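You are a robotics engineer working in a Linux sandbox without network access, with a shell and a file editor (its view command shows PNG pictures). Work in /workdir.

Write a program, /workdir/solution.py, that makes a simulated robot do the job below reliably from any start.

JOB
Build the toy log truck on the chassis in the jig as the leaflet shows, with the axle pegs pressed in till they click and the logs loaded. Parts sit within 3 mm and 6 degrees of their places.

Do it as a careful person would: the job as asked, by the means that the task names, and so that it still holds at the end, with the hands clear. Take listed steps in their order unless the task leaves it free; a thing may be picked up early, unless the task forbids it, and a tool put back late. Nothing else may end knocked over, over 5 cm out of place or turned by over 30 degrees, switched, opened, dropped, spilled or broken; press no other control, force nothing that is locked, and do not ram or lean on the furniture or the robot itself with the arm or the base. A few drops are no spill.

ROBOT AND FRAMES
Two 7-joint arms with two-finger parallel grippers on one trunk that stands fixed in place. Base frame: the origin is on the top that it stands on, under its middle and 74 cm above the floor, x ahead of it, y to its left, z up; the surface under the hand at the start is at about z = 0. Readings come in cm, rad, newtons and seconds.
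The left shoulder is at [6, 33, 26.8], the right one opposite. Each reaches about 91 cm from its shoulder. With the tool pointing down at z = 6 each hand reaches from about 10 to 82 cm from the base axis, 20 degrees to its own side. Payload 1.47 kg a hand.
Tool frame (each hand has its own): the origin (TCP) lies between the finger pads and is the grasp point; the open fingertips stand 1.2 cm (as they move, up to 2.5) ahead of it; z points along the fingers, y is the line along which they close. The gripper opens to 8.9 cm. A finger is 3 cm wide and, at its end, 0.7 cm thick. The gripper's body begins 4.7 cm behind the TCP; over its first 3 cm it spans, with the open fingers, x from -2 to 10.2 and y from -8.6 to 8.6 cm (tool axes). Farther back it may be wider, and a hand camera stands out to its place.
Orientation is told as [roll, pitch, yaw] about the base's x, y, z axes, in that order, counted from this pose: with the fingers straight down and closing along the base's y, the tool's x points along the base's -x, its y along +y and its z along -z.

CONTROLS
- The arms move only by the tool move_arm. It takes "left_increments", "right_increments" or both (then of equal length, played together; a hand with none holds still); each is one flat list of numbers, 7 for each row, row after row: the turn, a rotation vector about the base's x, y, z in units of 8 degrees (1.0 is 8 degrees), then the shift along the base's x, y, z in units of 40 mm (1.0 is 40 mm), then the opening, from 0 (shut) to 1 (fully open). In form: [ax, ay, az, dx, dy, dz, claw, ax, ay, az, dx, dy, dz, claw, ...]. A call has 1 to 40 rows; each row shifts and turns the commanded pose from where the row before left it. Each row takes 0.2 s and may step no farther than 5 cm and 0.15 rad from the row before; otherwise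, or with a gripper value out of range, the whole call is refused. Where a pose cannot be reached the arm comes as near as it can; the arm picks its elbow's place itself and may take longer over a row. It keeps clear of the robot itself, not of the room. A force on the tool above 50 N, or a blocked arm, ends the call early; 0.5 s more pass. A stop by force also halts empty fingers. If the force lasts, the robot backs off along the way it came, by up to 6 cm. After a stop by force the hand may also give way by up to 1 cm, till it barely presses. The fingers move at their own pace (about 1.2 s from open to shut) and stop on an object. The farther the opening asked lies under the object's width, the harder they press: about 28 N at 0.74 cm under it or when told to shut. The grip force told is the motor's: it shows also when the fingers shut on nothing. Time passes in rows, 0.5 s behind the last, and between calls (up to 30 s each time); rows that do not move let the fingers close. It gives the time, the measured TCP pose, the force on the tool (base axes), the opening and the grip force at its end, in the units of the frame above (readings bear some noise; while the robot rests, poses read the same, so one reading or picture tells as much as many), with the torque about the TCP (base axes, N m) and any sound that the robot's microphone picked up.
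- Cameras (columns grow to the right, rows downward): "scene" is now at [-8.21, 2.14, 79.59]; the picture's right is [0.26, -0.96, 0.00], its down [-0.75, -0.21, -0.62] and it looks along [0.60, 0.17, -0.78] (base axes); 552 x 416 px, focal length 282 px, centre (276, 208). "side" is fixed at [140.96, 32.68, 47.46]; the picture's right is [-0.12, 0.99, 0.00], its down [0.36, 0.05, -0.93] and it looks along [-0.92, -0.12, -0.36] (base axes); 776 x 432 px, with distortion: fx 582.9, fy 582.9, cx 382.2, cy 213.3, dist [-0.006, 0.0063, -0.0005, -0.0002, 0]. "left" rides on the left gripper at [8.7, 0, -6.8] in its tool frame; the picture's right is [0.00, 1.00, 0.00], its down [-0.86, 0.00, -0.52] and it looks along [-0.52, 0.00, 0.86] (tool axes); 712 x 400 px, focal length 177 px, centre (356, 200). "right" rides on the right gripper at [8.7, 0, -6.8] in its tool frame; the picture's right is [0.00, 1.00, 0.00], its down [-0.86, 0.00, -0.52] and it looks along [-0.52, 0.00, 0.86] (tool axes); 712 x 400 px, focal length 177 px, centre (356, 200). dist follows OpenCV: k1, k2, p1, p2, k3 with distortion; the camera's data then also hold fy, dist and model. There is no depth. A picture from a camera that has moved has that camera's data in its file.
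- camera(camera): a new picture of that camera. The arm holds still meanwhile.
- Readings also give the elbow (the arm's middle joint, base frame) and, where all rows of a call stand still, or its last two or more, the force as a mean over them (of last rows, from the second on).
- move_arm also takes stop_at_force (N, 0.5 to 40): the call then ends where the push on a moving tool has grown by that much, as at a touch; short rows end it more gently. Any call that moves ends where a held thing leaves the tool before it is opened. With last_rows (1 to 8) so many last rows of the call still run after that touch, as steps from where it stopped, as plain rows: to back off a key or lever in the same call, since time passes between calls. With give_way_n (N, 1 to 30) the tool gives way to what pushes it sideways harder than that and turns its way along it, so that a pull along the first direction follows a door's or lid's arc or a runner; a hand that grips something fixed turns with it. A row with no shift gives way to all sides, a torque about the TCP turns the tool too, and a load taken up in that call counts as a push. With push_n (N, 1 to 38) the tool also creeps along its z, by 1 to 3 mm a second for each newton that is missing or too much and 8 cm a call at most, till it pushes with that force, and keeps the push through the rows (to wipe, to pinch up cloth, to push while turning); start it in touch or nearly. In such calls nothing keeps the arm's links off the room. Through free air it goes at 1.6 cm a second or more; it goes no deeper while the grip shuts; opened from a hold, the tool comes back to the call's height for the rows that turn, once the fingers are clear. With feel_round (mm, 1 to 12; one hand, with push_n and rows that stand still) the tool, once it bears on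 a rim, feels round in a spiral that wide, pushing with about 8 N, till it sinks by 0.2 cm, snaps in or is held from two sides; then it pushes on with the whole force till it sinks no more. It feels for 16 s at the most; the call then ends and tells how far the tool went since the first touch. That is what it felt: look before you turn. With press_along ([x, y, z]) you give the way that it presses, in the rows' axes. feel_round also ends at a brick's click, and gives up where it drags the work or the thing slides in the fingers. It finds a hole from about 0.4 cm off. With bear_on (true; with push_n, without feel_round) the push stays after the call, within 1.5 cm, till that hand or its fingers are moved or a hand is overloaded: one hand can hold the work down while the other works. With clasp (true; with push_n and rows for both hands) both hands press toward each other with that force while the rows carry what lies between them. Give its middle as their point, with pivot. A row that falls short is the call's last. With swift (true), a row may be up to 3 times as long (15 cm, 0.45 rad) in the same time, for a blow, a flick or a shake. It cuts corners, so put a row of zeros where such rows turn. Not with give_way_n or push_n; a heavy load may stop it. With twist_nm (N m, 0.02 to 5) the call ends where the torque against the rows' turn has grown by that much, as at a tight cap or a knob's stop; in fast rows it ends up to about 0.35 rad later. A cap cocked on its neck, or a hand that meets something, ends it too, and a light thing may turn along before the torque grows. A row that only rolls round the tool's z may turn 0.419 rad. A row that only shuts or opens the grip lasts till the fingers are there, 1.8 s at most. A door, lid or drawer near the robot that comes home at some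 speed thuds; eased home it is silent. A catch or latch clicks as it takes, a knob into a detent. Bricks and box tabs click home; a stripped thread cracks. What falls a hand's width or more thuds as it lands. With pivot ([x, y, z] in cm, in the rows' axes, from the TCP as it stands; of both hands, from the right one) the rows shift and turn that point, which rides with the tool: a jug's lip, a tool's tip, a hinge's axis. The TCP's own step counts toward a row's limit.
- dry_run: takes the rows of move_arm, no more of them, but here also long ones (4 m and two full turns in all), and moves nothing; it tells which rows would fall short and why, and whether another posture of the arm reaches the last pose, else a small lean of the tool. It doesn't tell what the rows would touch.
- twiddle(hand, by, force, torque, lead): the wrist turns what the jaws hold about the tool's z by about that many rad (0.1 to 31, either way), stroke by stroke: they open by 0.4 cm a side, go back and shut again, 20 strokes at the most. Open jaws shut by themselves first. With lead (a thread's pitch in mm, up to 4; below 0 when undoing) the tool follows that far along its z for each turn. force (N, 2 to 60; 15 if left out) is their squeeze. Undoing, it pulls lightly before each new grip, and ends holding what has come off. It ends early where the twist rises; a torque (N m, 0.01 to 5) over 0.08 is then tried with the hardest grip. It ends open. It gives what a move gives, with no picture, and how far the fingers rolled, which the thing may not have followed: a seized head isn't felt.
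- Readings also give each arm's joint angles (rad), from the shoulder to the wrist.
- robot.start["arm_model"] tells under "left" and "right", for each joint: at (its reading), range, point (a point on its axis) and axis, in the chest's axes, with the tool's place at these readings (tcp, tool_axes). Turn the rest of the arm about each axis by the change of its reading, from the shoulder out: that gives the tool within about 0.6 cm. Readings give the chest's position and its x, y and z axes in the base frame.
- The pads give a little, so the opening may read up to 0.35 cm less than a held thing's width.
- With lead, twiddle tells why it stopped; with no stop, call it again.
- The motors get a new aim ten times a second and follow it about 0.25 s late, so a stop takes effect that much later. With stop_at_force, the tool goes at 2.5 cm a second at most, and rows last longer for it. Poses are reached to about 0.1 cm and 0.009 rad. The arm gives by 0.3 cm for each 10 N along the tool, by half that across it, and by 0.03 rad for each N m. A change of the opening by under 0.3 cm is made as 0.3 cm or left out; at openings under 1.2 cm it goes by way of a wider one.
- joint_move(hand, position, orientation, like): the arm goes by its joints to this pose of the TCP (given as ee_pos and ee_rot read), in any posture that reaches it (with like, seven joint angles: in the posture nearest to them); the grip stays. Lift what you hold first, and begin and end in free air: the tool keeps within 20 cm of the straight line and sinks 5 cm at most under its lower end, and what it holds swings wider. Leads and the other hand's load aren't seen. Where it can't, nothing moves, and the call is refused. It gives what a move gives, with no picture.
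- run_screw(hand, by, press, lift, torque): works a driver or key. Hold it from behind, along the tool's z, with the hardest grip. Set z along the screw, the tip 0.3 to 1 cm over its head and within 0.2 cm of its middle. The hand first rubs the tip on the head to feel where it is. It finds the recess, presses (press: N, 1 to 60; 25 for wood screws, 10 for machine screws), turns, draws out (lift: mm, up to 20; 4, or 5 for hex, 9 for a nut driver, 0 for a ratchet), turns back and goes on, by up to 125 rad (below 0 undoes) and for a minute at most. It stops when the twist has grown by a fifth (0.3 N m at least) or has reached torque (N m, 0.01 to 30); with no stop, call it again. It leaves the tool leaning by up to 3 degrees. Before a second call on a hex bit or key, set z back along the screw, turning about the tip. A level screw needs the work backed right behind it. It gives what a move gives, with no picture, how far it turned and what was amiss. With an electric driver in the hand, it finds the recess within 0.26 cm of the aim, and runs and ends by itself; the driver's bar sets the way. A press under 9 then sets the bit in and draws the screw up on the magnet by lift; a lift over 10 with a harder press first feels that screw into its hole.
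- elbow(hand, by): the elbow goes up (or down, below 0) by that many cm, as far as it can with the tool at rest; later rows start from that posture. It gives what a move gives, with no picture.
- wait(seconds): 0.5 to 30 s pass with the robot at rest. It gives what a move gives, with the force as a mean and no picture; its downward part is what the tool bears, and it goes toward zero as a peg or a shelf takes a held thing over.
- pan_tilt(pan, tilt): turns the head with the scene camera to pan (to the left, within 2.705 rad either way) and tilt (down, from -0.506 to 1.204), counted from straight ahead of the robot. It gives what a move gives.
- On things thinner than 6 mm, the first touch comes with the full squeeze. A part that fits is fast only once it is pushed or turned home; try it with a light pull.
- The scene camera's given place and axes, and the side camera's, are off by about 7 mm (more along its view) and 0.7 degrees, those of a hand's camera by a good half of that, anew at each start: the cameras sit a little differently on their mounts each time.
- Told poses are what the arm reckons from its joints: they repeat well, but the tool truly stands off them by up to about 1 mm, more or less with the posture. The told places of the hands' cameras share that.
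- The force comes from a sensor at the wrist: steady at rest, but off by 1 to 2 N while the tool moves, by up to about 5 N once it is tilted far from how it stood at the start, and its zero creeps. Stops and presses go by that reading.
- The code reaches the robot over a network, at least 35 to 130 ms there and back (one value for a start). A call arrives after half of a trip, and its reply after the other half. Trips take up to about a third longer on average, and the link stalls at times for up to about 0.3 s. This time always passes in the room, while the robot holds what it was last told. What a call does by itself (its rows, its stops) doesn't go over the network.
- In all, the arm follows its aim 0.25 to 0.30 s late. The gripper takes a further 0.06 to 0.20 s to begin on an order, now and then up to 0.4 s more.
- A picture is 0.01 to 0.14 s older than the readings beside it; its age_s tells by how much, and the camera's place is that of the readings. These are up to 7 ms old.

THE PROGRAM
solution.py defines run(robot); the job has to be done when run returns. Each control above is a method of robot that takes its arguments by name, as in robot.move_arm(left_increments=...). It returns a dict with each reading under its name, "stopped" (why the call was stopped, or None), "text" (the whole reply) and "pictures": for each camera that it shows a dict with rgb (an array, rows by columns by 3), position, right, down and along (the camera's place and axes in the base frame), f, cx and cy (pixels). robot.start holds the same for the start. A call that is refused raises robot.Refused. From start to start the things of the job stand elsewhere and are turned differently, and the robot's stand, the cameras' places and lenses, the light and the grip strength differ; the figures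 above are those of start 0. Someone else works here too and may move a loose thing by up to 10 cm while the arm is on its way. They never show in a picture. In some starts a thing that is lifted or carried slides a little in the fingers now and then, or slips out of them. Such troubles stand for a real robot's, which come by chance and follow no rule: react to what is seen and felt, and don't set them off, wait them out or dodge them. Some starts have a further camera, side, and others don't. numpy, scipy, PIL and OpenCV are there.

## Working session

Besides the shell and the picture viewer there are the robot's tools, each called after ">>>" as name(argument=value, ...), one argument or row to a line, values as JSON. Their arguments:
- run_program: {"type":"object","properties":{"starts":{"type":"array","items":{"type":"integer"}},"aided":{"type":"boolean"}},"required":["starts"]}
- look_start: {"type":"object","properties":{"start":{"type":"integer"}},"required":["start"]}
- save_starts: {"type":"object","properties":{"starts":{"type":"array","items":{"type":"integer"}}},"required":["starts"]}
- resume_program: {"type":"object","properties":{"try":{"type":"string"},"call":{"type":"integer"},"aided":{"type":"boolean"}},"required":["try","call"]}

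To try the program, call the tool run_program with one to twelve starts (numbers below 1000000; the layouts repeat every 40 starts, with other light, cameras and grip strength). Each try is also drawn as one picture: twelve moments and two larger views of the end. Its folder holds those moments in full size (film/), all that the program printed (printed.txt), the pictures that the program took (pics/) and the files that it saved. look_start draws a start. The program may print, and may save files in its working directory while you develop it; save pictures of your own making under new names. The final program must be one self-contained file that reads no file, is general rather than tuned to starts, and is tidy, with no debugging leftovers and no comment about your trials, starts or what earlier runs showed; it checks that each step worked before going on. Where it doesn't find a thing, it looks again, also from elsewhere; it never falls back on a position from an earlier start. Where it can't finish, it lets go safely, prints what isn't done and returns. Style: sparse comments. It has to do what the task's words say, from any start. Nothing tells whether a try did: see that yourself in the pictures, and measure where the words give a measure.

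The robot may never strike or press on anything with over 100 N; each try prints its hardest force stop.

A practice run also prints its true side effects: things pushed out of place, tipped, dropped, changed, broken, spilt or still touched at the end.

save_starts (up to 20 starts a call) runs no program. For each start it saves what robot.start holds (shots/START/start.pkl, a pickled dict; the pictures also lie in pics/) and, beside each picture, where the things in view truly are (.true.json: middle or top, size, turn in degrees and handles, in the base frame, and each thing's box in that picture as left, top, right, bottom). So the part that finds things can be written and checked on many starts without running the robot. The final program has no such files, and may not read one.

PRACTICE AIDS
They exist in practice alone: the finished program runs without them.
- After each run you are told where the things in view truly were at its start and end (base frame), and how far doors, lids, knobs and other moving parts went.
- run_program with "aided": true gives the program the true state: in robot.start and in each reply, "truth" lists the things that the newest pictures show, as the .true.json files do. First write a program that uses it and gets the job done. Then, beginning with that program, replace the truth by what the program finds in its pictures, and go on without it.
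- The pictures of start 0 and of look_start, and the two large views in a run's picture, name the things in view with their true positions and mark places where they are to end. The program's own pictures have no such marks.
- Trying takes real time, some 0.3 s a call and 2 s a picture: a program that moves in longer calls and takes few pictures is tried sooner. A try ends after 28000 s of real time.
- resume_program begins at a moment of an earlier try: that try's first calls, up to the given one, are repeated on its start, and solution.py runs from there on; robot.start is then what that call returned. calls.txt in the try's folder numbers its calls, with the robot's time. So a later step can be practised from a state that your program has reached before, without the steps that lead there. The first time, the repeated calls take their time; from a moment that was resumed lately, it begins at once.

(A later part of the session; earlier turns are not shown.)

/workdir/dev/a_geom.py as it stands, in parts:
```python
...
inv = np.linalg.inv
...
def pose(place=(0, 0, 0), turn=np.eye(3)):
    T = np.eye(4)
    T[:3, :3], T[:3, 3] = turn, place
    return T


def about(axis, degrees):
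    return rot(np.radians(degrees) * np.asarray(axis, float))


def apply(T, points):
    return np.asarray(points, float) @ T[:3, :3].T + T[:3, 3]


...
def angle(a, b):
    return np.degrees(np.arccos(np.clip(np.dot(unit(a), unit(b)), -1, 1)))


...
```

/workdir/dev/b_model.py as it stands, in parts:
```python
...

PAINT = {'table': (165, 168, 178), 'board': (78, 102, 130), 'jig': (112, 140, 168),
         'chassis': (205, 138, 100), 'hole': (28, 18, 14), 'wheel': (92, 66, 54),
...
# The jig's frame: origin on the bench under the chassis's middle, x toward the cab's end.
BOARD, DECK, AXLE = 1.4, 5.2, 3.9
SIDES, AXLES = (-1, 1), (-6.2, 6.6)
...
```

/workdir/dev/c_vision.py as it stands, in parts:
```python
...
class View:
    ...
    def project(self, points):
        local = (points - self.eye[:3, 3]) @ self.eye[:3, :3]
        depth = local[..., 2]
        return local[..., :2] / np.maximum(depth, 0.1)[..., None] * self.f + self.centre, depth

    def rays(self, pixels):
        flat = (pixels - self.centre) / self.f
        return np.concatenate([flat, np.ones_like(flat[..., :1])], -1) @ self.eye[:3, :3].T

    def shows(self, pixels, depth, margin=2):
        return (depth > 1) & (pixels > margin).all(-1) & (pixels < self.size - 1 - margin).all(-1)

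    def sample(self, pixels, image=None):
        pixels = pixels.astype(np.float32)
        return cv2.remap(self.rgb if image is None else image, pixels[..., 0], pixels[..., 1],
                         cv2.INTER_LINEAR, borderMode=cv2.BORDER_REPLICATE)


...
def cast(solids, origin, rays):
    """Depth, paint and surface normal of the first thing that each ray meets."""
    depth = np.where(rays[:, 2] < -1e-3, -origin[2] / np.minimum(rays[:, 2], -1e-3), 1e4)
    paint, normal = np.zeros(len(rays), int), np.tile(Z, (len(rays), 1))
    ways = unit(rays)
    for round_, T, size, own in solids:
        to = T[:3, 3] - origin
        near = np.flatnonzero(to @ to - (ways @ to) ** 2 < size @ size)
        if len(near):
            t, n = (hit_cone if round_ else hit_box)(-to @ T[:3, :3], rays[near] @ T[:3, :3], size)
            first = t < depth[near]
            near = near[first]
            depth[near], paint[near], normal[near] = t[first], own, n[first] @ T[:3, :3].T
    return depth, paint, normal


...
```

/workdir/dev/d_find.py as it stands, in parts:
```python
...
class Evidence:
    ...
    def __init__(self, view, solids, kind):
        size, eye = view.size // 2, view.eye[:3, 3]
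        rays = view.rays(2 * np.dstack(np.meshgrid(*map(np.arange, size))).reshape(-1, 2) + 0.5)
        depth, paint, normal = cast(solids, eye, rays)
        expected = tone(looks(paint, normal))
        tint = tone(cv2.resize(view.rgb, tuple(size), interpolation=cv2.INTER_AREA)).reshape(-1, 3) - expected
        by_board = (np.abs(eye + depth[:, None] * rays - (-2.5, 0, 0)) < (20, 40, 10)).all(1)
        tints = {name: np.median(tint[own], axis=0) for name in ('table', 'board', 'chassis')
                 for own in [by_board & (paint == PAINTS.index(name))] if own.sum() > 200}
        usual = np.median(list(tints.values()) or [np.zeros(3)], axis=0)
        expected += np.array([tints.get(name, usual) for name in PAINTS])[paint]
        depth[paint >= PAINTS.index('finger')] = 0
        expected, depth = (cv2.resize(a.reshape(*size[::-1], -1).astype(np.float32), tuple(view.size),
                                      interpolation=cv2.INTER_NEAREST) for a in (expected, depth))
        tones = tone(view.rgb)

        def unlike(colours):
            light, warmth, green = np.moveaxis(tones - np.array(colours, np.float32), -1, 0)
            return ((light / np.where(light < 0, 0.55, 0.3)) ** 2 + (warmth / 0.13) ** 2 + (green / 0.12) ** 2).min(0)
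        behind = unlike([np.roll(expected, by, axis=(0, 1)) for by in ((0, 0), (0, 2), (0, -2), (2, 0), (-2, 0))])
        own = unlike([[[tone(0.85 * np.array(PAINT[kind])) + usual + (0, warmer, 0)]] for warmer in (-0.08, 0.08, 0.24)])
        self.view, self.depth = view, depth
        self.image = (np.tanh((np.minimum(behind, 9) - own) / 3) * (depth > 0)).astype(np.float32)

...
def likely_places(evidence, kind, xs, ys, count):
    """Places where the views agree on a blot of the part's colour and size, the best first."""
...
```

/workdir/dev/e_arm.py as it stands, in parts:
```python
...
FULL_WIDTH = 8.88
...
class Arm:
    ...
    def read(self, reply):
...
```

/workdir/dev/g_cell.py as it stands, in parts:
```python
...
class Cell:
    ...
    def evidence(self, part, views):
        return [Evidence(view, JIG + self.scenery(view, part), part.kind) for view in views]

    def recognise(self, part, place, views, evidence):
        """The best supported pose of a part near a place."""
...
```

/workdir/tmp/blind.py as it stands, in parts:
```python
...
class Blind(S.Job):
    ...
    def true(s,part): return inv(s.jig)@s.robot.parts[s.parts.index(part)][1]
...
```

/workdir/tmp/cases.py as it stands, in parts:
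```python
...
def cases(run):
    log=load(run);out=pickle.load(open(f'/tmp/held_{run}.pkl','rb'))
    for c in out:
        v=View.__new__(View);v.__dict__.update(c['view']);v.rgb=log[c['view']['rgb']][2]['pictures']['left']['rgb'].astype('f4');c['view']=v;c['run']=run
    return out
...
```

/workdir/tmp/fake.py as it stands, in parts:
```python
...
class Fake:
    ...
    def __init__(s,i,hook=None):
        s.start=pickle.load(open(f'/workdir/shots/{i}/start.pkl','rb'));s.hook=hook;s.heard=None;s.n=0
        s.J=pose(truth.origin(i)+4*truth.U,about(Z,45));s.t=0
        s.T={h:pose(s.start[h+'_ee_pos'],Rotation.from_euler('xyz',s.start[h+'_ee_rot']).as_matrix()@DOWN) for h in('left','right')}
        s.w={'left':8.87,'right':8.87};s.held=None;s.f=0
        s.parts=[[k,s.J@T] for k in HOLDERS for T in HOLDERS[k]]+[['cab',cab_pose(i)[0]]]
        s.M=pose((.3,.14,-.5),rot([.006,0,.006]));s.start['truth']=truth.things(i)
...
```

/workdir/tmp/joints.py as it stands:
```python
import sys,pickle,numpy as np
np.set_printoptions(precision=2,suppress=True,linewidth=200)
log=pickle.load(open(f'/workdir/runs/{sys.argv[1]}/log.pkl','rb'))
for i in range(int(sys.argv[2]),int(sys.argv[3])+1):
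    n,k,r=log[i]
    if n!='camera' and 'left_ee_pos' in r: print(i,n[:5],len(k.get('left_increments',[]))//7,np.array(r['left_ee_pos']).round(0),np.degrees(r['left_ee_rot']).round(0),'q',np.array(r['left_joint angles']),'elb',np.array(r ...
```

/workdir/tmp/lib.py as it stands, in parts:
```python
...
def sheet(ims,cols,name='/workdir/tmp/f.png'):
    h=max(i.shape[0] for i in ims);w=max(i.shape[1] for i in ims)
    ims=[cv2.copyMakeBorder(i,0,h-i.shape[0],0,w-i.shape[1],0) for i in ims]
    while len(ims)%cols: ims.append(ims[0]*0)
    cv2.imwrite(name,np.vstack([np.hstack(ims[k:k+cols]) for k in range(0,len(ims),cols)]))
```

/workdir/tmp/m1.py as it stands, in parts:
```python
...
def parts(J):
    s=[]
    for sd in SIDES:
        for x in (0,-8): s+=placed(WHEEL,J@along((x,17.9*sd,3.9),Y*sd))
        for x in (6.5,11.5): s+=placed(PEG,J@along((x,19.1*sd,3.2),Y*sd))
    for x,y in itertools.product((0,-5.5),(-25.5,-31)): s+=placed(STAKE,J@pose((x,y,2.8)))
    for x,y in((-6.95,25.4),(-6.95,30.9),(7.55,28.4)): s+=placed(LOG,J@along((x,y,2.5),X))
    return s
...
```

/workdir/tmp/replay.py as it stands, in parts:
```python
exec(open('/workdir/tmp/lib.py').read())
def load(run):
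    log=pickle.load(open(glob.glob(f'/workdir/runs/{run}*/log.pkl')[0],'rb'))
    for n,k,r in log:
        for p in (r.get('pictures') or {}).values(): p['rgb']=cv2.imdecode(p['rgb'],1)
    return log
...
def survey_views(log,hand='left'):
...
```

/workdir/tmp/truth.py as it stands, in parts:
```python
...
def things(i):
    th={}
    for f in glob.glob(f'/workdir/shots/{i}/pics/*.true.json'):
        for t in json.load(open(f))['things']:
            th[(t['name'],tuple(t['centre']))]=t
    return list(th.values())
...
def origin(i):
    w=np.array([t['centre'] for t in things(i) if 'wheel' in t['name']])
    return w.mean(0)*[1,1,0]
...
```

View /workdir/tmp/f.png

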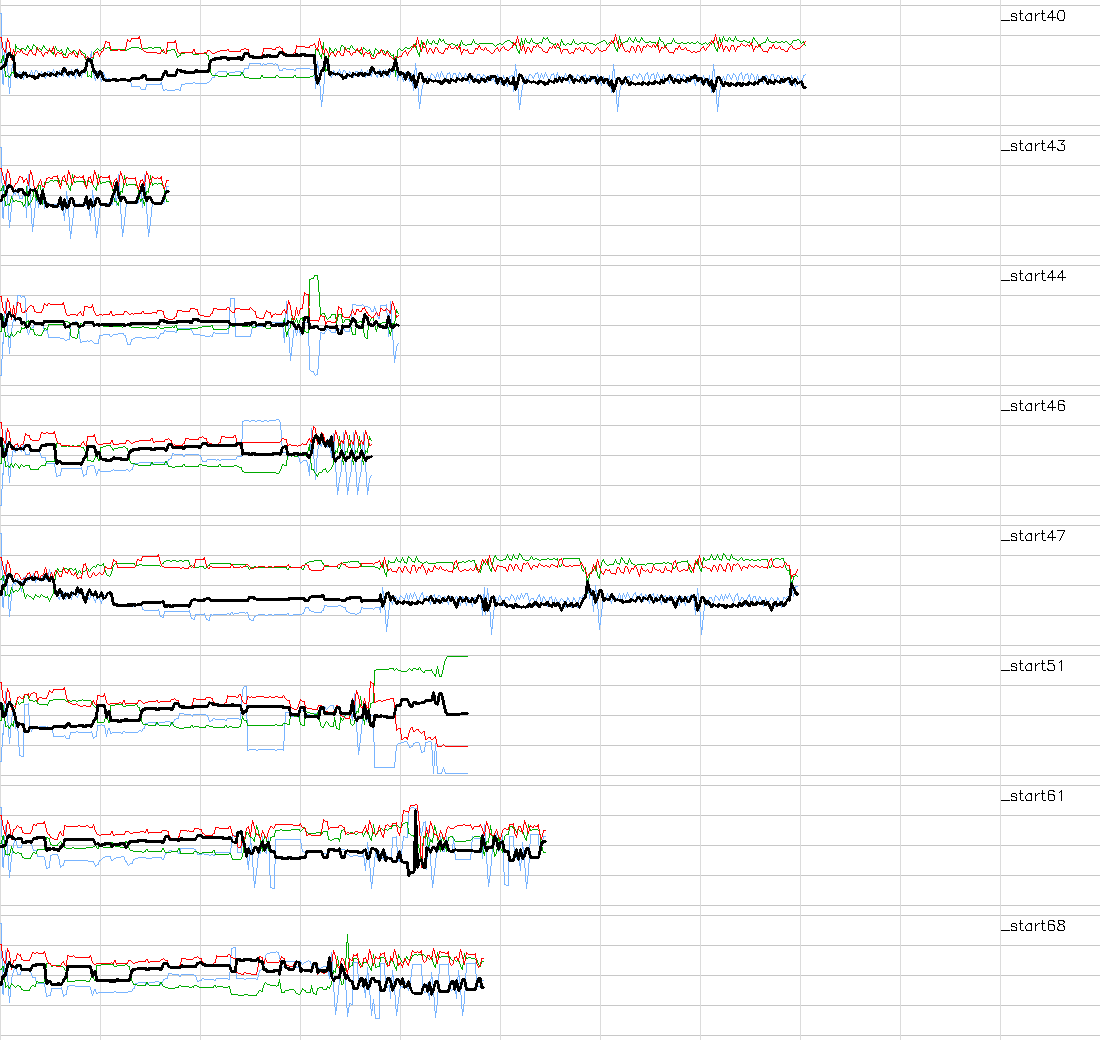

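```bash
cd /workdir && export OMP_NUM_THREADS=1 OPENBLAS_NUM_THREADS=1 && grep -nE "STOP|leant|TEXT.*reach" runs/008_start{40,43,44,46,47,61,68}/notes.txt | cut -c1-330 | head -20; python3 tmp/joints.py 008_start68 381 389;  python3 tmp/joints.py 008_start61 396 420
```

```text
runs/008_start43/notes.txt:21:[23 59s] STOP stopped in row 10 (left hand): the held thing left the tool; the commanded pose is now the measured one
runs/008_start47/notes.txt:241:[484 686s] TEXT move_arm the left upper arm leant on something, up to 57 N hardest press of base, trunk or arm so far: 56 N
runs/008_start47/notes.txt:242:[484 686s] STOP stopped in row 22 (left hand): the arm was blocked (upper arm on something outside); the commanded pose is now the measured one
runs/008_start47/notes.txt:245:[487 696s] TEXT move_arm the left upper arm leant on something, up to 19 N hardest press of base, trunk or arm so far: 56 N
runs/008_start47/notes.txt:246:[489 700s] TEXT move_arm the left upper arm leant on something, up to 18 N hardest press of base, trunk or arm so far: 56 N
runs/008_start47/notes.txt:399:[697 1055s] TEXT move_arm the left upper arm leant on something, up to 12 N hardest press of base, trunk or arm so far: 56 N
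runs/008_start47/notes.txt:400:[699 1059s] TEXT move_arm the left upper arm leant on something, up to 10 N hardest press of base, trunk or arm so far: 56 N
runs/008_start47/notes.txt:457:[771 1181s] TEXT move_arm the left upper arm leant on something, up to 8 N hardest press of base, trunk or arm so far: 56 N
runs/008_start47/notes.txt:458:[773 1189s] TEXT move_arm the left upper arm leant on something, up to 5 N hardest press of base, trunk or arm so far: 56 N
runs/008_start61/notes.txt:254:[408 572s] TEXT move_arm the left upper arm leant on something, up to 16 N
runs/008_start61/notes.txt:258:[410 574s] TEXT move_arm left hand out of reach, approached as far as the arm can: row 4 (row 4: the arm is stretched; short by 0.9 cm and 0.0 rad) the left upper arm leant on something, up to 14 N
runs/008_start61/notes.txt:259:[415 581s] TEXT move_arm left hand out of reach, approached as far as the arm can: row 1 (row 1: the arm is stretched; short by 1.2 cm and 0.0 rad)
runs/008_start61/notes.txt:260:[417 582s] TEXT move_arm left hand out of reach, approached as far as the arm can: row 1 (row 1: the arm is stretched; short by 0.4 cm and 0.07 rad)
runs/008_start61/notes.txt:261:[423 594s] TEXT move_arm the left upper arm leant on something, up to 16 N
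runs/008_start61/notes.txt:272:[425 597s] TEXT move_arm the left upper arm leant on something, up to 57 N hardest press of base, trunk or arm so far: 56 N
runs/008_start61/notes.txt:273:[425 597s] STOP stopped in row 4 (left hand): the arm was blocked (upper arm on something outside); the commanded pose is now the measured one
runs/008_start68/notes.txt:237:[362 496s] STOP stopped in row 2 (left hand): the held thing left the tool; the commanded pose is now the measured one
runs/008_start68/notes.txt:254:[387 550s] STOP stopped in row 8 (left hand): the force on the tool passed its limit at 50 N (the readings are from after the stop); the commanded pose is now the measured one
runs/008_start68/notes.txt:271:[426 622s] STOP stopped in row 2 (left hand): the held thing left the tool; the commanded pose is now the measured one
runs/008_start68/notes.txt:288:[453 671s] STOP stopped in row 2 (left hand): the held thing left the tool; the commanded pose is now the measured one
381 move_ 7 [64. 14.  4.] [   0.    0. -135.] q [-2.09 -1.    2.14  1.58  0.92  1.1   0.59] elb [23. 13. 40.]
382 move_ 1 [64. 14.  4.] [  -0.    0. -135.] q [-2.09 -1.    2.14  1.57  0.92  1.1   0.59] elb [23. 12. 40.]
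383 move_ 1 [64. 14.  4.] [   0.    0. -135.] q [-2.09 -1.    2.14  1.57  0.92  1.1   0.59] elb [23. 12. 40.]
384 move_ 3 [64. 14.  9.] [  -0.    0. -135.] q [-2.07 -0.94  2.07  1.55  0.87  1.18  0.62] elb [22. 13. 42.]
385 move_ 13 [67. 12. 13.] [ -0.  20. 161.] q [-2.01 -0.72  2.2   1.77  0.89  0.69 -0.55] elb [19. 15. 47.]
387 move_ 8 [55. 25. 14.] [  0.  20. 161.] q [-1.65 -0.21  1.82  2.37  0.62  0.44 -0.65] elb [12. 26. 55.]
388 move_ 3 [55. 25. 17.] [ -0.  20. 161.] q [-1.34 -0.18  1.49  2.35  0.5   0.5  -0.56] elb [10. 27. 56.]
389 move_ 1 [55. 25. 17.] [  0.  20. 161.] q [-1.34 -0.18  1.49  2.35  0.5   0.5  -0.56] elb [10. 27. 56.]
396 move_ 2 [63. 21.  9.] [   0.   -0. -135.] q [-2.07 -0.96  1.96  1.67  0.96  1.2   0.43] elb [22. 13. 42.]
397 move_ 12 [66. 19. 13.] [ -0.  20. 167.] q [-1.97 -0.76  2.03  1.87  1.04  0.74 -0.65] elb [19. 15. 46.]
399 move_ 8 [54. 32. 13.] [ -1.  20. 168.] q [-1.55 -0.36  1.59  2.43  0.9   0.5  -0.86] elb [11. 23. 54.]
401 move_ 9 [50. 14. 25.] [ -0.  20. 168.] q [-0.99 -0.8   1.18  2.25  0.89  1.01 -0.43] elb [-1. 14. 49.]
403 move_ 18 [64. 21.  9.] [  -0.  -30. -135.] q [-2.57 -1.13  2.1   1.12  1.14  1.82  0.43] elb [32. 22. 37.]
405 move_ 2 [64. 21.  4.] [  -0.  -30. -135.] q [-2.56 -1.19  2.13  1.15  1.17  1.76  0.4 ] elb [32. 21. 35.]
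406 move_ 1 [64. 21.  4.] [  -0.  -30. -135.] q [-2.57 -1.19  2.13  1.14  1.18  1.76  0.41] elb [32. 21. 35.]
407 move_ 1 [64. 21.  5.] [  -0.  -30. -135.] q [-2.57 -1.19  2.13  1.14  1.18  1.76  0.41] elb [32. 21. 35.]
408 move_ 24 [56. 24. 11.] [  0.  60. -75.] q [-1.86 -1.64  1.57  1.35  0.59  1.73  1.68] elb [19.  7. 25.]
410 move_ 7 [62. 19. 12.] [ -0.  60. -75.] q [-2.37 -1.55  1.67  0.42  0.53  2.08  1.92] elb [31. 16. 27.]
411 move_ 7 [62. 19. 11.] [ -0.  60. -75.] q [-2.37 -1.57  1.72  0.44  0.5   2.05  1.95] elb [30. 16. 26.]
412 move_ 1 [62. 19. 11.] [ -0.  60. -75.] q [-2.37 -1.57  1.72  0.44  0.5   2.05  1.95] elb [30. 16. 26.]
413 move_ 1 [62. 19. 11.] [ -0.  60. -75.] q [-2.37 -1.57  1.72  0.44  0.5   2.05  1.95] elb [30. 16. 26.]
414 move_ 3 [62. 19. 15.] [ -0.  60. -75.] q [-2.36 -1.48  1.8   0.45  0.36  2.08  1.91] elb [30. 16. 28.]
415 move_ 40 [62. 19. 18.] [ -0.  60. -75.] q [-2.42 -1.45  1.81  0.34  0.34  2.14  1.9 ] elb [31. 18. 29.]
417 move_ 22 [62. 19. 18.] [ -0.  60. -75.] q [-2.36 -1.4   1.96  0.48  0.2   2.08  1.92] elb [30. 16. 30.]
419 move_ 16 [64. 15. 16.] [ -48.   38. -177.] q [-1.77 -0.98  2.08  1.62 -0.23  1.    1.02] elb [16.  9. 41.]
```

```bash
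cd /workdir && export OMP_NUM_THREADS=1 OPENBLAS_NUM_THREADS=1 && sed -n 232,258p runs/008_start68/notes.txt | cut -c1-200; grep JIG runs/008_start68/notes.txt; python3 - <<'E'
import pickle,numpy as np
np.set_printoptions(precision=2,suppress=True,linewidth=200)
log=pickle.load(open('/workdir/runs/008_start68/log.pkl','rb'))
for i in (385,387):
    n,k,r=log[i];print(np.array(k['left_increments']).reshape(-1,7)[-9:]);print(r['text'][:900])
E
```

```text
[338 446s] stock log [-0.01  0.03  0.04] [0.  0.4 0.4] 0.93 jig [ 0.03  0.05 -0.02] 0.91
[338 446s] stock cab [-0.06 -0.01  0.02] [ 0.2 -0.1 -0.3] 0.93 jig [ 0.03  0.05 -0.02] 0.91
[348 467s] found stake [-12.05 -11.73   2.08] [-13.6  92.9  45.5] 0.97 jig [-0.03  0.02 -0.04] 0.96
[348 467s] TAKE stake [-12.05 -11.73   2.08] px 0.00 depth 0.45 head -142 lean 1 roll 0 st 0.72 tw 70 cost 4.4 w 1.18 room 1.6
[350 473s] pick stake [ 0.03  0.03 -0.07] [-0.3  0.4  0.4] 0.97 jig [ 0.05 -0.03 -0.01] 0.86
[362 496s] STOP stopped in row 2 (left hand): the held thing left the tool; the commanded pose is now the measured one
[364 499s] aside stake [ 0.02 -0.22 -0.03] [ 0.1  0.4 -0.7] 0.96 F [ 0.1 -0.1  0.1] w 2.0
[364 499s] SETBACK there is no way to put the stake in 0.00
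[374 520s] stock wheel [-0.02  0.06 -0.02] [ 0.4 -0.   0.3] 0.88 jig [ 0.04  0.03 -0.01] 0.92
[374 520s] stock wheel [ 0.06  0.08 -0.02] [ 0.5 -0.1  0.1] 0.77 jig [ 0.04  0.03 -0.01] 0.92
[374 520s] stock wheel [ 0.01 -0.04 -0.02] [-0.1  0.  -0.4] 0.94 jig [ 0.04  0.03 -0.01] 0.92
[374 520s] stock wheel [-0.01 -0.08 -0.02] [-1.3  0.   0.7] 0.84 jig [ 0.04  0.03 -0.01] 0.92
[374 520s] stock stake [0.04 0.04 0.01] [ 0.6  0.4 -0. ] 0.78 jig [ 0.04  0.03 -0.01] 0.92
[374 520s] stock stake [-0.01  0.03 -0.01] [ 0.3  0.3 -0. ] 0.80 jig [ 0.04  0.03 -0.01] 0.92
[374 520s] stock stake [ 0.06  0.02 -0.  ] [ 0.4  0.1 -0. ] 0.70 jig [ 0.04  0.03 -0.01] 0.92
[374 520s] stock stake [-0.01  0.02  0.09] [-0.  -1.4  0.6] 0.93 jig [ 0.04  0.03 -0.01] 0.92
[374 520s] stock log [-0.07  0.06  0.03] [-0.  -0.2 -0.2] 0.89 jig [ 0.04  0.03 -0.01] 0.92
[374 520s] stock log [-0.09  0.1  -0.03] [ 0.  -0.1 -0.3] 0.83 jig [ 0.04  0.03 -0.01] 0.92
[374 520s] stock log [-0.02  0.04  0.04] [-0.   0.4  0.4] 0.92 jig [ 0.04  0.03 -0.01] 0.92
[374 520s] stock cab [-0.03 -0.05  0.02] [ 0.2 -0.1  0. ] 0.93 jig [ 0.04  0.03 -0.01] 0.92
[374 520s] TAKE stake [  1.6  -11.72   1.96] px 0.00 depth 0.45 head 179 lean 0 roll 0 st 0.79 tw 115 cost 5.1 w 1.18 room 1.6
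[376 526s] pick stake [ 0.06  0.02 -0.02] [-0.  -1.6  0.5] 0.99 jig [ 0.05 -0.02  0.04] 0.91
[387 550s] STOP stopped in row 8 (left hand): the force on the tool passed its limit at 50 N (the readings are from after the stop); the commanded pose is now the measured one
[387 550s] SETBACK the hand met something 0.00
[399 573s] stock wheel [-0.01  0.06 -0.02] [ 0.5 -0.   0.2] 0.85 jig [ 0.04  0.04 -0.02] 0.92
[399 573s] stock wheel [ 0.05  0.07 -0.02] [ 0.3 -0.   0.1] 0.75 jig [ 0.04  0.04 -0.02] 0.92
[399 573s] stock wheel [ 0.   -0.03 -0.03] [ 0.   0.  -0.4] 0.92 jig [ 0.04  0.04 -0.02] 0.92
[12 27s] JIG [54.09, 21.5, 0.19] [-0.02 -0.04 44.85] mount [-0.31  0.36  0.19  0.1  -0.18  0.16] [0.94 0.91 0.95 0.81 0.91] True
[[-0.01 -0.22 -0.67  0.06 -0.05 -0.    0.22]
 [ 0.01 -0.22 -0.66  0.06 -0.05 -0.    0.22]
 [ 0.03 -0.23 -0.66  0.06 -0.05 -0.    0.22]
 [ 0.05 -0.24 -0.66  0.06 -0.05 -0.    0.22]
 [ 0.07 -0.24 -0.65  0.06 -0.05 -0.    0.22]
 [ 0.08 -0.25 -0.65  0.06 -0.05 -0.    0.22]
 [ 0.1  -0.25 -0.64  0.06 -0.05 -0.    0.22]
 [ 0.12 -0.26 -0.64  0.06 -0.05 -0.    0.22]
 [ 0.14 -0.26 -0.63  0.06 -0.05 -0.    0.22]]
t: 547.4
left_ee_pos: [66.53, 11.74, 12.8]
left_ee_rot: [-0.002, 0.351, 2.805]
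left_force: [0.2, 0.0, -0.1]
left_wrist_torque: [-0.02, 0.0, -0.01]
left_width: 1.97
left_grasp_force: 0.1
left_joint angles: [-2.009, -0.716, 2.203, 1.775, 0.888, 0.695, -0.55]
left_elbow: [19.01, 15.3, 46.88]
right_ee_pos: [32.07, -47.07, 39.95]
right_ee_rot: [0.0, 0.0, 0.0]
right_force: [0.2, -0.2, -0.1]
right_wrist_torque: [0.03, 0.03, 0.0]
right_width: 8.87
right_grasp_force: 0.0
right_joint angles: [0.785, -0.911, -0.654, 2.021, -0.529, 1.874, -2.969]
right_elbow: [-6.29, -49.81, 47.98]
left joints allow a turn about the tool's z of: [2.967, -3.665]
chest position: [-0.0, -0.02, 26.8]
chest axes: [[1.0, 0.0, 0.0], [0.0, 1.0, 0.0], [0.0, 0.0, 1.0]]
head pan, tilt: [0.278, 0.901]
[[ 0.    0.    0.   -0.   -0.    0.75  0.22]
 [ 0.02 -0.01 -0.06 -0.57  0.66 -0.    0.22]
 [ 0.01 -0.01 -0.04 -0.57  0.66 -0.    0.22]
 [ 0.   -0.   -0.   -0.57  0.66 -0.    0.22]
 [-0.01  0.    0.03 -0.57  0.66 -0.    0.22]
 [-0.03  0.01  0.08 -0.57  0.66 -0.    0.22]
 [ 0.   -0.   -0.    0.    0.   -0.64  0.22]
 [ 0.    0.    0.    0.    0.   -0.12  0.22]]
t: 550.0
left_ee_pos: [55.21, 24.89, 13.82]
left_ee_rot: [0.0, 0.348, 2.805]
left_force: [-0.4, -0.1, 1.2]
left_wrist_torque: [0.0, 0.01, 0.0]
left_width: 1.97
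left_grasp_force: 0.1
left_joint angles: [-1.651, -0.215, 1.82, 2.368, 0.62, 0.44, -0.653]
left_elbow: [11.7, 25.89, 55.21]
right_ee_pos: [32.07, -47.06, 39.94]
right_ee_rot: [0.0, 0.0, 0.0]
right_force: [0.2, 0.2, 0.0]
right_wrist_torque: [-0.03, 0.03, 0.01]
right_width: 8.87
right_grasp_force: 0.0
right_joint angles: [0.784, -0.911, -0.654, 2.021, -0.529, 1.873, -2.969]
right_elbow: [-6.29, -49.81, 47.98]
left joints allow a turn about the tool's z of: [2.618, -4.014]
chest position: [-0.0, -0.02, 26.8]
chest axes: [[1.0, 0.0, 0.0], [0.0, 1.0, 0.0], [0.0, 0.0, 1.0]]
head pan, tilt: [0.278, 0.901]
stops so far: 1, the hardest at 50 N
stopped in row 8 (left hand): the force on the tool passed its limit at 50 N (the readings are fr
```

```bash
cd /workdir && export OMP_NUM_THREADS=1 OPENBLAS_NUM_THREADS=1
cat tmp/t_find.py tmp/truth.py; cat > tmp/ev1.py <<'E'
exec(open('/workdir/tmp/replay.py').read())
import pickle
for run in sys.argv[1:]:
    log=load(run)[:40];c,vs=survey_views(log)
    pickle.dump((c.jig,c.mount,vs),open(f'/tmp/sv_{run}.pkl','wb'))
    print(run,list(vs))
E
python3 tmp/ev1.py 008_start40 008_start47; head -30 runs/008_start40/notes.txt | cut -c1-150
```

```text
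exec(open('/workdir/tmp/replay.py').read())
def find(c,part,views,ev,xs=(-22,30),ys=(-50,50)):
    out=[]
    room=Room(JIG+c.part_solids(part))
    for n,place in enumerate(likely_places(ev,part.kind,xs,ys,2)):
        for T,sc in likely_poses(ev,part.kind,place,room,3):
            S,sup=c.see(part,T,views,belief(0.6,8),(5,3,1.5))
            out.append((sup,S,sc,n))
    return sorted(out,key=lambda o:-o[0])
if __name__=='__main__':
  ims=[]
  for run in sys.argv[1:]:
    log=load(run);c,vs=survey_views(log[:14]);c.__class__=Job;views=list(vs.values())[:5]
    for idx in (-1,1,5,9,13):
        part=c.parts[idx];true=part.pose;part.pose=None
        t=time.time()
        ev=[Evidence(v,JIG+c.scenery(v),part.kind) for v in views]
        out=find(c,part,views,ev)
        print(run,part.kind,f'{time.time()-t:.1f}s',None if true is None else true[:3,3],[(round(float(o[0]),2),round(float(o[2]),2),o[3],o[1][:3,3].round(1).tolist(),round(angle(o[1][:3,2],Z))) for o in out[:3]],len(out))
        part.pose=out[0][1] if true is None else true
        if run==sys.argv[1] and idx in(-1,5,13):
            for e in ev[::4]:
                im=e.view.rgb[...,::-1].copy();vv=e.image;im[vv>0.2]=im[vv>.2]*.4+(150,0,150)
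                ims.append(im.astype('u1'))
  sheet(ims,2)
import pickle,json,glob,numpy as np
def things(i):
    th={}
    for f in glob.glob(f'/workdir/shots/{i}/pics/*.true.json'):
        for t in json.load(open(f))['things']:
            th[(t['name'],tuple(t['centre']))]=t
    return list(th.values())
U=np.array([1,1,0])/2**.5;V=np.array([-1,1,0])/2**.5
def origin(i):
    w=np.array([t['centre'] for t in things(i) if 'wheel' in t['name']])
    return w.mean(0)*[1,1,0]
if __name__=='__main__':
    import collections
    acc=collections.defaultdict(list)
    for i in range(40):
        o=origin(i)
        for t in things(i):
            d=np.array(t['centre'])-o
            p=np.array([d@U,d@V,d[2]])
            if 'cab' in t['name']: print(i,o[:2].round(2),'cab',p.round(1),t['yaw']-45,t['tilt'], 'dist L',np.hypot(t['centre'][0]-6,t['centre'][1]-33).round(1),'R',np.hypot(t['centre'][0]-6,t['centre'][1]+33).round(1))
            else: acc[(t['name'],round(p[0]/2+.13),round(p[1]/2+.13))].append(list(p)+[t['yaw'],t['tilt']])
    for k,v in sorted(acc.items()):
        v=np.array(v);print(k,len(v),v.mean(0).round(2),v.std(0).round(2))
    print([t for t in things(10)])
008_start40 [4, 6, 8, 10, 12, 14, 16, 18, 20, 22, 24, 26, 28, 30, 32, 34, 36, 38]
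008_start47 [4, 6, 8, 10, 12, 14, 16, 18, 20, 22, 24, 26, 28, 30, 32, 34, 36, 38]
[1 4s] rough - [55. 21.  0.] [ 0.  0. 45.] 0.78 F [0. 0. 0.] w 8.89
[12 27s] JIG [54.05, 21.55, 0.1] [ 0.09 -0.01 44.94] mount [-0.1   0.17  0.5   0.54 -0.06  0.19] [0.92 0.89 0.96 0.8  0.89] True
[12 27s] stock wheel [-0.05  0.    0.01] [0.1 0.1 0.9] 0.89 jig [-0. -0.  0.] 0.92
[12 27s] stock wheel [-0.05  0.01  0.03] [-0.2  4.   0.2] 0.91 jig [-0. -0.  0.] 0.92
[12 27s] stock wheel [-0.07  0.04 -0.02] [ 0.1 -0.  -0.2] 0.88 jig [-0. -0.  0.] 0.92
[12 27s] stock wheel [-0.06  0.03 -0.01] [ 0.2  0.5 -0.2] 0.97 jig [-0. -0.  0.] 0.92
[12 27s] stock peg [0.   0.   0.02] [ 1. -0.  0.] 0.83 jig [-0. -0.  0.] 0.92
[12 27s] stock peg [-0.01 -0.    0.03] [ 2.2 -0.   0.5] 0.84 jig [-0. -0.  0.] 0.92
[12 27s] stock peg [-0.   -0.    0.05] [-1.5  0.  -0.3] 0.85 jig [-0. -0.  0.] 0.92
[12 27s] stock peg [ 0.02 -0.02  0.03] [-3.4  0.  -0.2] 0.92 jig [-0. -0.  0.] 0.92
[12 27s] stock stake [ 0.03 -0.03  0.04] [-1.4 -0.1  0. ] 0.83 jig [-0. -0.  0.] 0.92
[12 27s] stock stake [-0.01 -0.04  0.08] [-1.1  0.4 -0. ] 0.81 jig [-0. -0.  0.] 0.92
[12 27s] stock stake [ 0.   -0.06  0.04] [-1.7  0.2  0. ] 0.88 jig [-0. -0.  0.] 0.92
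[12 27s] stock stake [ 0.   -0.03  0.09] [-1.3  0.3 -0. ] 0.87 jig [-0. -0.  0.] 0.92
[12 27s] stock log [-0.05  0.01  0.06] [0.  0.1 0.1] 0.91 jig [-0. -0.  0.] 0.92
[12 27s] stock log [-0.04  0.08  0.03] [ 0.   0.  -1.2] 0.85 jig [-0. -0.  0.] 0.92
[12 27s] stock log [-0.02  0.02  0.02] [-0.   0.7  0.7] 0.92 jig [-0. -0.  0.] 0.92
[20 49s] found cab [ 23.49 -19.58   3.78] [-87.7 -51.1 -93.9] 0.13 jig [ 0.01 -0.03  0.04] 0.51
[26 60s] found cab [26.59 -4.25  0.98] [ -30.4  -11.  -155.4] 0.12 jig [ 0.03 -0.01  0.03] 0.56
[36 82s] found cab [ 27.2  -34.98   1.42] [ 21.1 -20.6 128.1] 0.14 jig [ 0.01  0.   -0.01] 0.58
[42 90s] found cab [ 29.47 -12.7    3.95] [ 45.  -74.9 -35.5] 0.09 jig [-0.   -0.02  0.03] 0.56
[48 99s] found cab [ 25.94 -20.17   2.1 ] [  40.4  -71.1 -106.4] 0.13 jig [ 0.01 -0.02  0.03] 0.50
[60 124s] found cab [ 18.84 -21.64   2.76] [  53.5  -56.3 -161.4] 0.12 jig [ 0.01 -0.03  0.03] 0.42
[72 147s] found cab [ 20.01 -19.44   1.18] [ 31.2  13.4 166.1] 0.14 jig [-0.01 -0.03  0.04] 0.50
[78 158s] found cab [28.3   2.16  6.2 ] [  -0.6 -157.8   12.6] 0.11 jig [ 0.02 -0.03  0.02] 0.51
[84 168s] found cab [25.24 -5.54  4.88] [105.9 -16.   82.4] 0.11 jig [ 0.01 -0.03  0.03] 0.77
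[92 184s] found cab [25.97 24.1   1.27] [-23.5  -4.3 -90.8] 0.12 jig [-0.    0.   -0.01] 0.73
[98 193s] found cab [29.94 38.94  3.58] [ -8.3 -62.2  12.7] 0.10 jig [-0.02  0.    0.02] 0.54
[104 202s] found cab [25.99 44.03  6.39] [145.6 -48.1  79.9] 0.12 jig [-0.02 -0.    0.02] 0.50
[104 202s] TAKE wheel [ -8.  -18.    3.9] px -1.20 depth 0.75 head -90 lean 0 roll -0 st 0.87 tw 16 cost 2.5 w 4.98 room 1.6
```

```bash
cd /workdir && export OMP_NUM_THREADS=1 OPENBLAS_NUM_THREADS=1 && python3 tmp/truth.py | grep "cab \[" | cut -c1-110 | awk '{printf "%s\n",$0}' | sed 's/  */ /g'; python3 - <<'E'
exec(open('/workdir/tmp/replay.py').read())
ims=[]
for run in('008_start40','008_start47'):
    jig,mount,vs=pickle.load(open(f'/tmp/sv_{run}.pkl','rb'))
    for k in (4,6,10): ims.append(vs[k].rgb[...,::-1].astype('u1'))
sheet([ims[i] for i in (0,3,1,4,2,5)],2)
E
```

```text
0 [51.22 18.68] cab [ 21.6 -20.7 3.6] -11.0 15 dist L 76.3 R 91.5
1 [51.22 18.68] cab [ -7.2 -35.3 4.3] 20.0 0 dist L 78.8 R 68.6
2 [51.22 18.68] cab [ 21.8 -26.3 3.7] 83.0 12 dist L 81.2 R 93.0
3 [51.22 25.78] cab [ 16. -30.7 4.3] -96.0 0 dist L 80.2 R 92.0
4 [51.22 18.68] cab [-11. -22.2 4.3] -184.0 0 dist L 65.2 R 60.1
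5 [51.22 25.78] cab [ 19.9 -27.3 4.1] -122.0 16 dist L 79.6 R 95.1
6 [51.22 18.68] cab [ 9.5 -25.8 4.3] 9.0 0 dist L 74.8 R 80.9
7 [51.22 25.78] cab [21.6 1.2 2.9] 6.0 0 dist L 60.4 R 95.8
8 [51.22 18.68] cab [-10.3 -26.9 4.3] 29.0 0 dist L 70.0 R 62.4
9 [51.22 18.68] cab [ 15.3 -33.2 4.3] 28.0 0 dist L 84.0 R 88.6
10 [47.8 1.12] cab [ 14.3 -25.9 4.3] -201.0 0 dist L 80.8 R 74.8
11 [51.22 18.68] cab [-1.1 -8.7 4.3] 100.0 0 dist L 54.9 R 67.5
12 [51.22 25.78] cab [ -8.1 -29. 4.3] -207.0 0 dist L 68.7 R 68.2
13 [51.22 25.78] cab [ -7.8 -10.7 4.3] -51.0 0 dist L 51.5 R 65.8
14 [44.15 4.53] cab [ -0.5 -11.4 4.3] 111.0 0 dist L 58.9 R 54.3
15 [51.22 18.68] cab [ -9.5 -26.2 4.3] 30.0 0 dist L 69.4 R 62.8
16 [51.22 18.68] cab [ 10.4 -31. 4.3] -94.0 0 dist L 79.9 R 83.2
17 [51.22 18.68] cab [ 10.9 -24.7 4.3] -89.0 0 dist L 74.4 R 81.9
18 [51.22 18.68] cab [18. -9.4 4.3] -119.0 0 dist L 65.1 R 86.7
19 [51.22 18.68] cab [ -8.1 -24.7 4.3] 37.0 0 dist L 68.2 R 63.7
20 [44.18 25.78] cab [ 22.2 -32.6 3.5] -192.0 17 dist L 78.3 R 92.5
21 [51.22 25.78] cab [ 18. -37.1 3.9] -24.0 13 dist L 86.7 R 95.6
22 [51.22 18.68] cab [ 16.4 -31.9 4.3] -105.0 0 dist L 83.3 R 89.2
23 [51.22 25.78] cab [ 14.6 -37.7 3.7] -80.0 25 dist L 85.5 R 92.5
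24 [44.2 11.65] cab [ 14.7 -33.8 4.3] -55.0 0 dist L 80.4 R 78.9
25 [44.12 4.58] cab [-13.3 -22. 4.3] -157.0 0 dist L 69.4 R 46.1
26 [51.22 18.68] cab [ 18.6 -32. 4.3] 53.0 0 dist L 84.4 R 91.3
27 [44.12 4.58] cab [ -8.1 -36.5 4. ] 57.0 17 dist L 83.6 R 58.5
28 [51.22 18.68] cab [ 16.8 -30.9 4.3] -200.0 0 dist L 82.7 R 89.3
29 [51.22 25.78] cab [-11.9 -28. 4.3] -37.0 0 dist L 66.8 R 64.3
30 [51.22 25.78] cab [ 22. -31.4 3.7] 82.0 11 dist L 84.2 R 98.0
31 [51.22 18.68] cab [17.7 -9.4 4.3] 125.0 0 dist L 64.9 R 86.4
32 [51.22 18.68] cab [18.3 -9.7 4.3] 43.0 0 dist L 65.5 R 87.0
33 [51.22 25.78] cab [-12.4 -12.7 4.3] -139.0 0 dist L 51.8 R 61.2
34 [51.22 25.78] cab [ 21.1 -30.5 3.6] 3.0 21 dist L 82.9 R 96.9
35 [51.22 25.78] cab [ 11.2 -33.2 4.3] 7.0 0 dist L 79.9 R 87.9
36 [44.15 -2.52] cab [17.7 -9.9 4.3] 17.0 0 dist L 65.0 R 68.0
37 [51.22 18.68] cab [21.6 -0.4 3.6] 10.0 20 dist L 60.8 R 90.3
38 [51.22 18.68] cab [ -0.8 -10.1 4.3] -68.0 0 dist L 56.3 R 68.0
39 [51.22 25.78] cab [ -1.6 -11.2 4.3] -172.0 0 dist L 54.5 R 71.9
```

View /workdir/tmp/f.png

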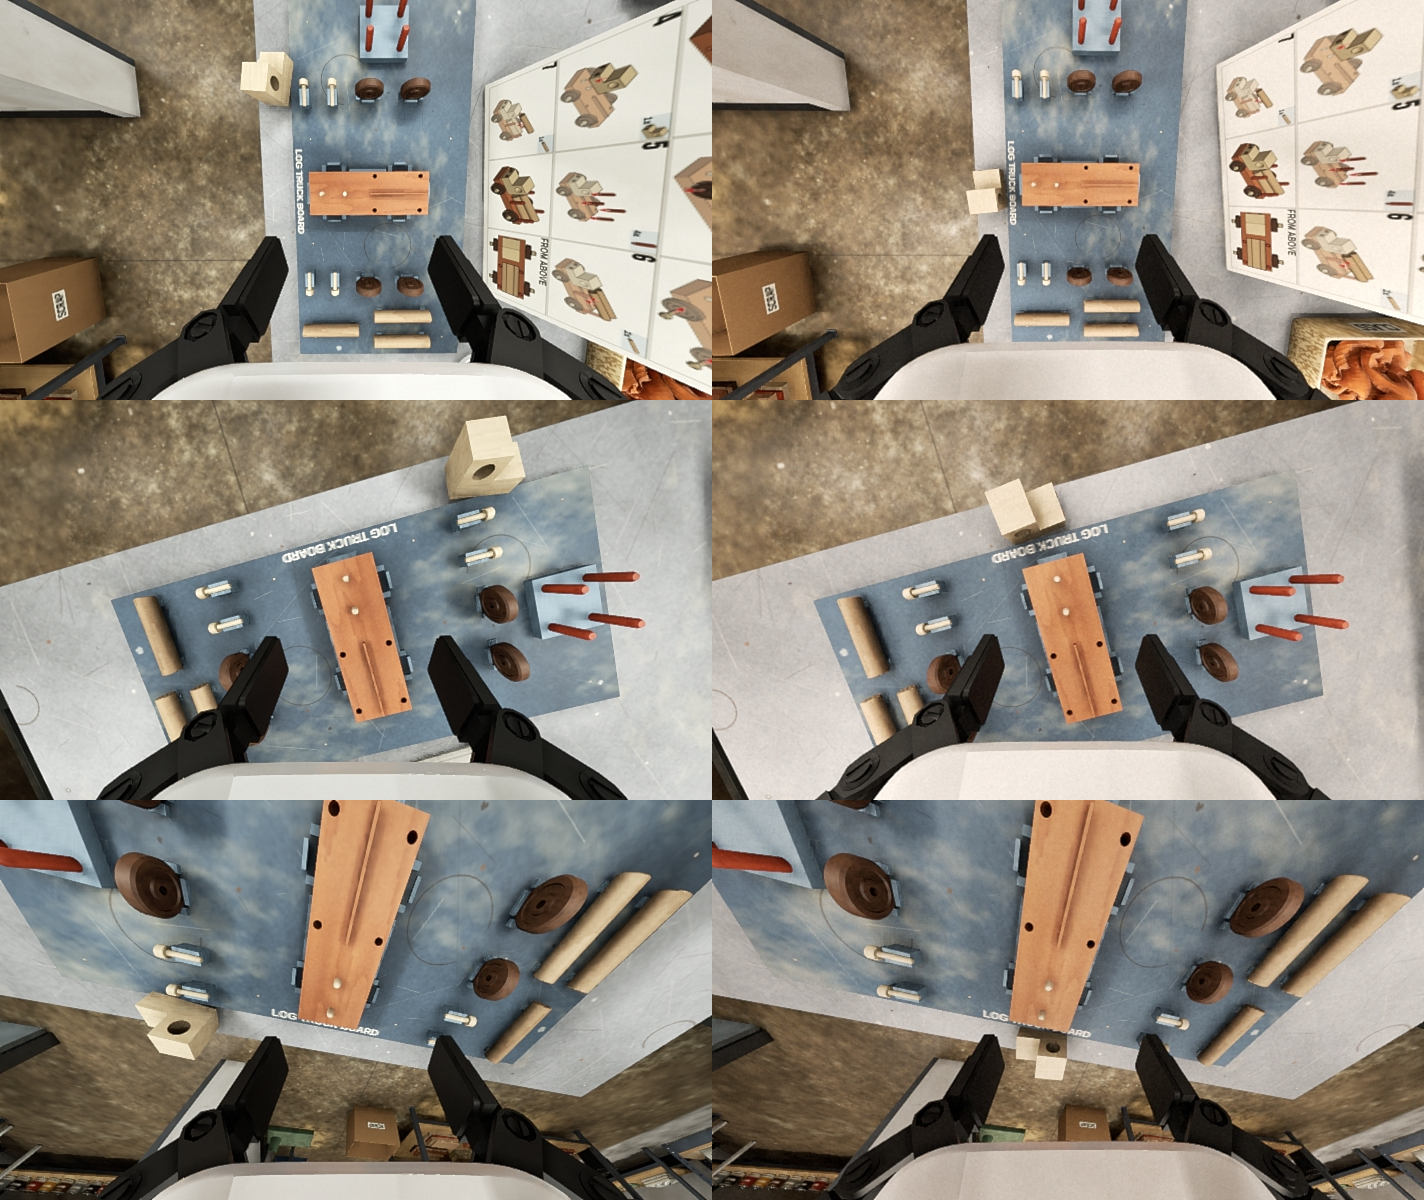

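```bash
cd /workdir && export OMP_NUM_THREADS=1 OPENBLAS_NUM_THREADS=1 && python3 - <<'E'
exec(open('/workdir/tmp/lib.py').read())
sys.path.insert(0,'/workdir/tmp');import truth
ims=[]
for i in range(40):
    s=pickle.load(open(f'shots/{i}/start.pkl','rb'));o=truth.origin(i)+4*truth.U
    J=pose(o,about(Z,45));v=View(s['pictures']['scene'])
    xs,ys=np.meshgrid(np.arange(32,-60,-.6),np.arange(60,-60,-.7),indexing='ij')
    px,d=v.project(apply(J,np.dstack([xs,ys,0*xs])))
    im=(v.sample(px)*v.shows(px,d)[...,None])[...,::-1].astype('u1').copy()
    cv2.line(im,(0,int((32-19.5)/.6)),(30,int((32-19.5)/.6)),(0,0,255));cv2.putText(im,str(i),(140,14),0,.5,(0,255,255))
    ims.append(im)
sheet(ims,8)
E
```

```text
(no output)
```

View /workdir/tmp/f.png

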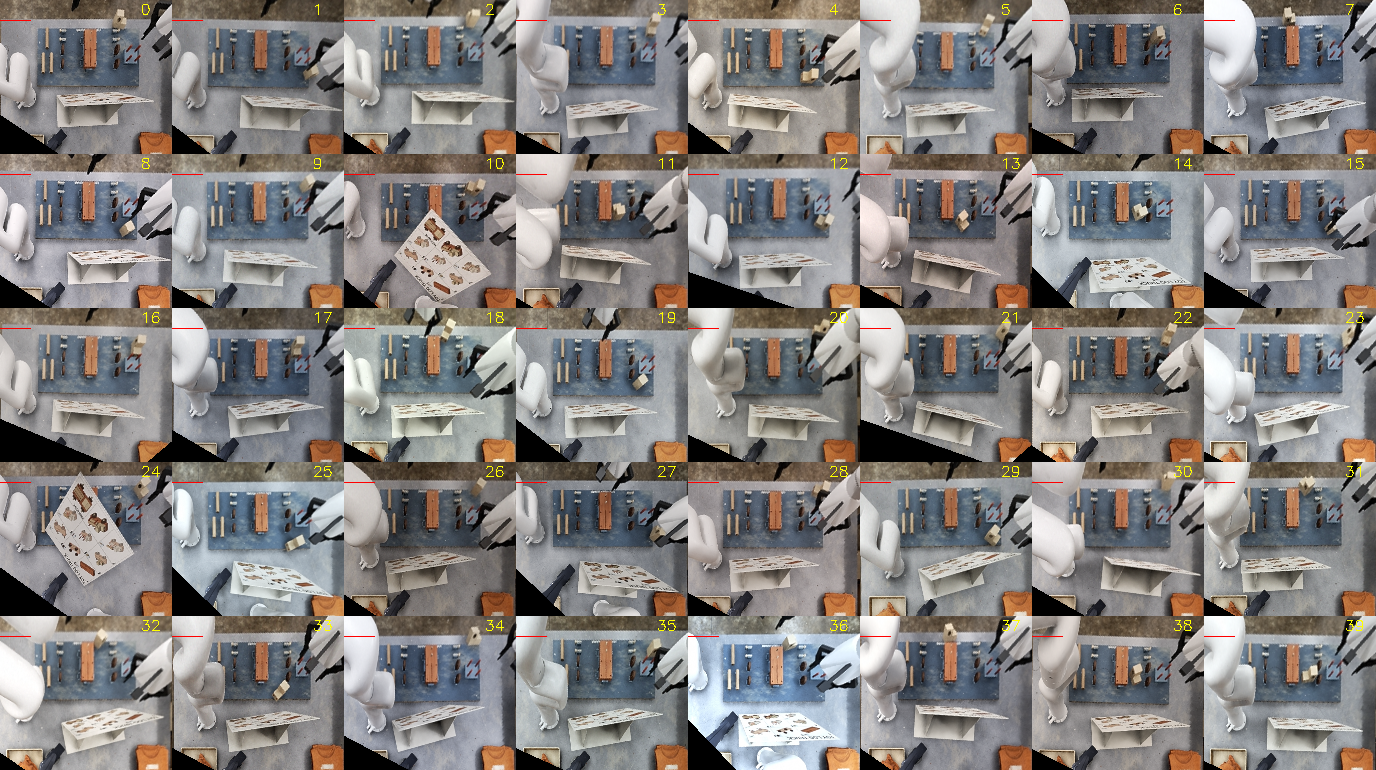

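```bash
cd /workdir && export OMP_NUM_THREADS=1 OPENBLAS_NUM_THREADS=1 && cp -r dev /workdir/tmp/dev008 && python3 - <<'E'
import re
def sub(f,a,b):
    s=open(f).read();assert s.count(a)==1,(f,a,s.count(a));open(f,'w').write(s.replace(a,b))
sub('dev/b_model.py',"PAINT = {'table': (165, 168, 178), 'board'","PAINT = {'table': (165, 168, 178), 'floor': (118, 102, 78), 'board'")
sub('dev/b_model.py',"BOARD, DECK, AXLE = 1.4, 5.2, 3.9","BOARD, DECK, AXLE, BENCH_EDGE = 1.4, 5.2, 3.9, 19.5")
sub('dev/c_vision.py',"paint, normal = np.zeros(len(rays), int), np.tile(Z, (len(rays), 1))","paint, normal = (origin[0] + depth * rays[:, 0] > BENCH_EDGE).astype(int), np.tile(Z, (len(rays), 1))")
sub('dev/d_find.py',"< (20, 40, 10)).all(1)","< (35, 40, 10)).all(1)")
sub('dev/d_find.py',"for name in ('table', 'board', 'chassis')","for name in ('table', 'floor', 'board', 'chassis')")
E
cat > tmp/t_find2.py <<'E'
exec(open('/workdir/tmp/replay.py').read())
sys.path.insert(0,'/workdir/tmp');import truth
ims=[]
for run in sys.argv[1:]:
    log=load(run);c,vs=survey_views(log[:14]);c.__class__=Job;views=list(vs.values())[:5]
    i=int(run.split('start')[1])%40;t=[t for t in truth.things(i) if 'cab' in t['name']][0];true=apply(inv(c.jig),t['centre'])
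    part=c.parts[-1];t0=time.time();ev=c.evidence(part,views)
    places=likely_places(ev,'cab',(-22,26),(-42,42),3)
    out=[(p.round(1),*c.recognise(part,p,views,ev)) for p in places]
    print(run,true.round(1),t['tilt'],f'{time.time()-t0:.0f}s',*[f'| {p} {sup:.2f} {apply(T,(0,0,2.9)).round(1)} {angle(T[:3,2],Z):.0f}' for p,T,sup in out if T is not None],flush=True)
    for e in ev[:2]:
        im=e.view.rgb[...,::-1].copy();vv=e.image;im[vv>0.2]=im[vv>.2]*.4+(150,0,150);ims.append(im.astype('u1'))
sheet(ims[:6],2)
E
python3 tmp/t_find2.py 008_start40 008_start47 008_start68
```

```text
008_start40 [ 17.6 -20.7   3.5] 15 9s | [ 15.8 -21.3   1.5] 0.26 [ 16.9 -19.2   3.3] 166 | [ 13.1 -18.6   6.9] 0.28 [ 16.7 -19.    3.2] 74 | [19.4 -8.7  1.5] 0.27 [ 16.8 -19.    3.5] 166
008_start47 [17.7  1.2  2.8] 0 9s | [15.8  1.2  1.5] 0.84 [17.7  1.2  2.9] 1 | [ 19.4 -12.3   1.5] 0.09 [20.8 -9.2  3.6] 83 | [14.   0.3  7.8] 0.21 [15.9  1.9  3.5] 171
008_start68 [ 12.9 -30.9   4.1] 0 8s | [ 12.2 -30.3   1.5] 0.88 [ 12.8 -30.8   4.4] 0 | [ 10.4 -25.8   6.9] 0.34 [ 12.9 -30.7   4.7] 94 | [ 19.4 -12.3   1.5] 0.06 [ 20.8 -13.4   4.7] 94
```

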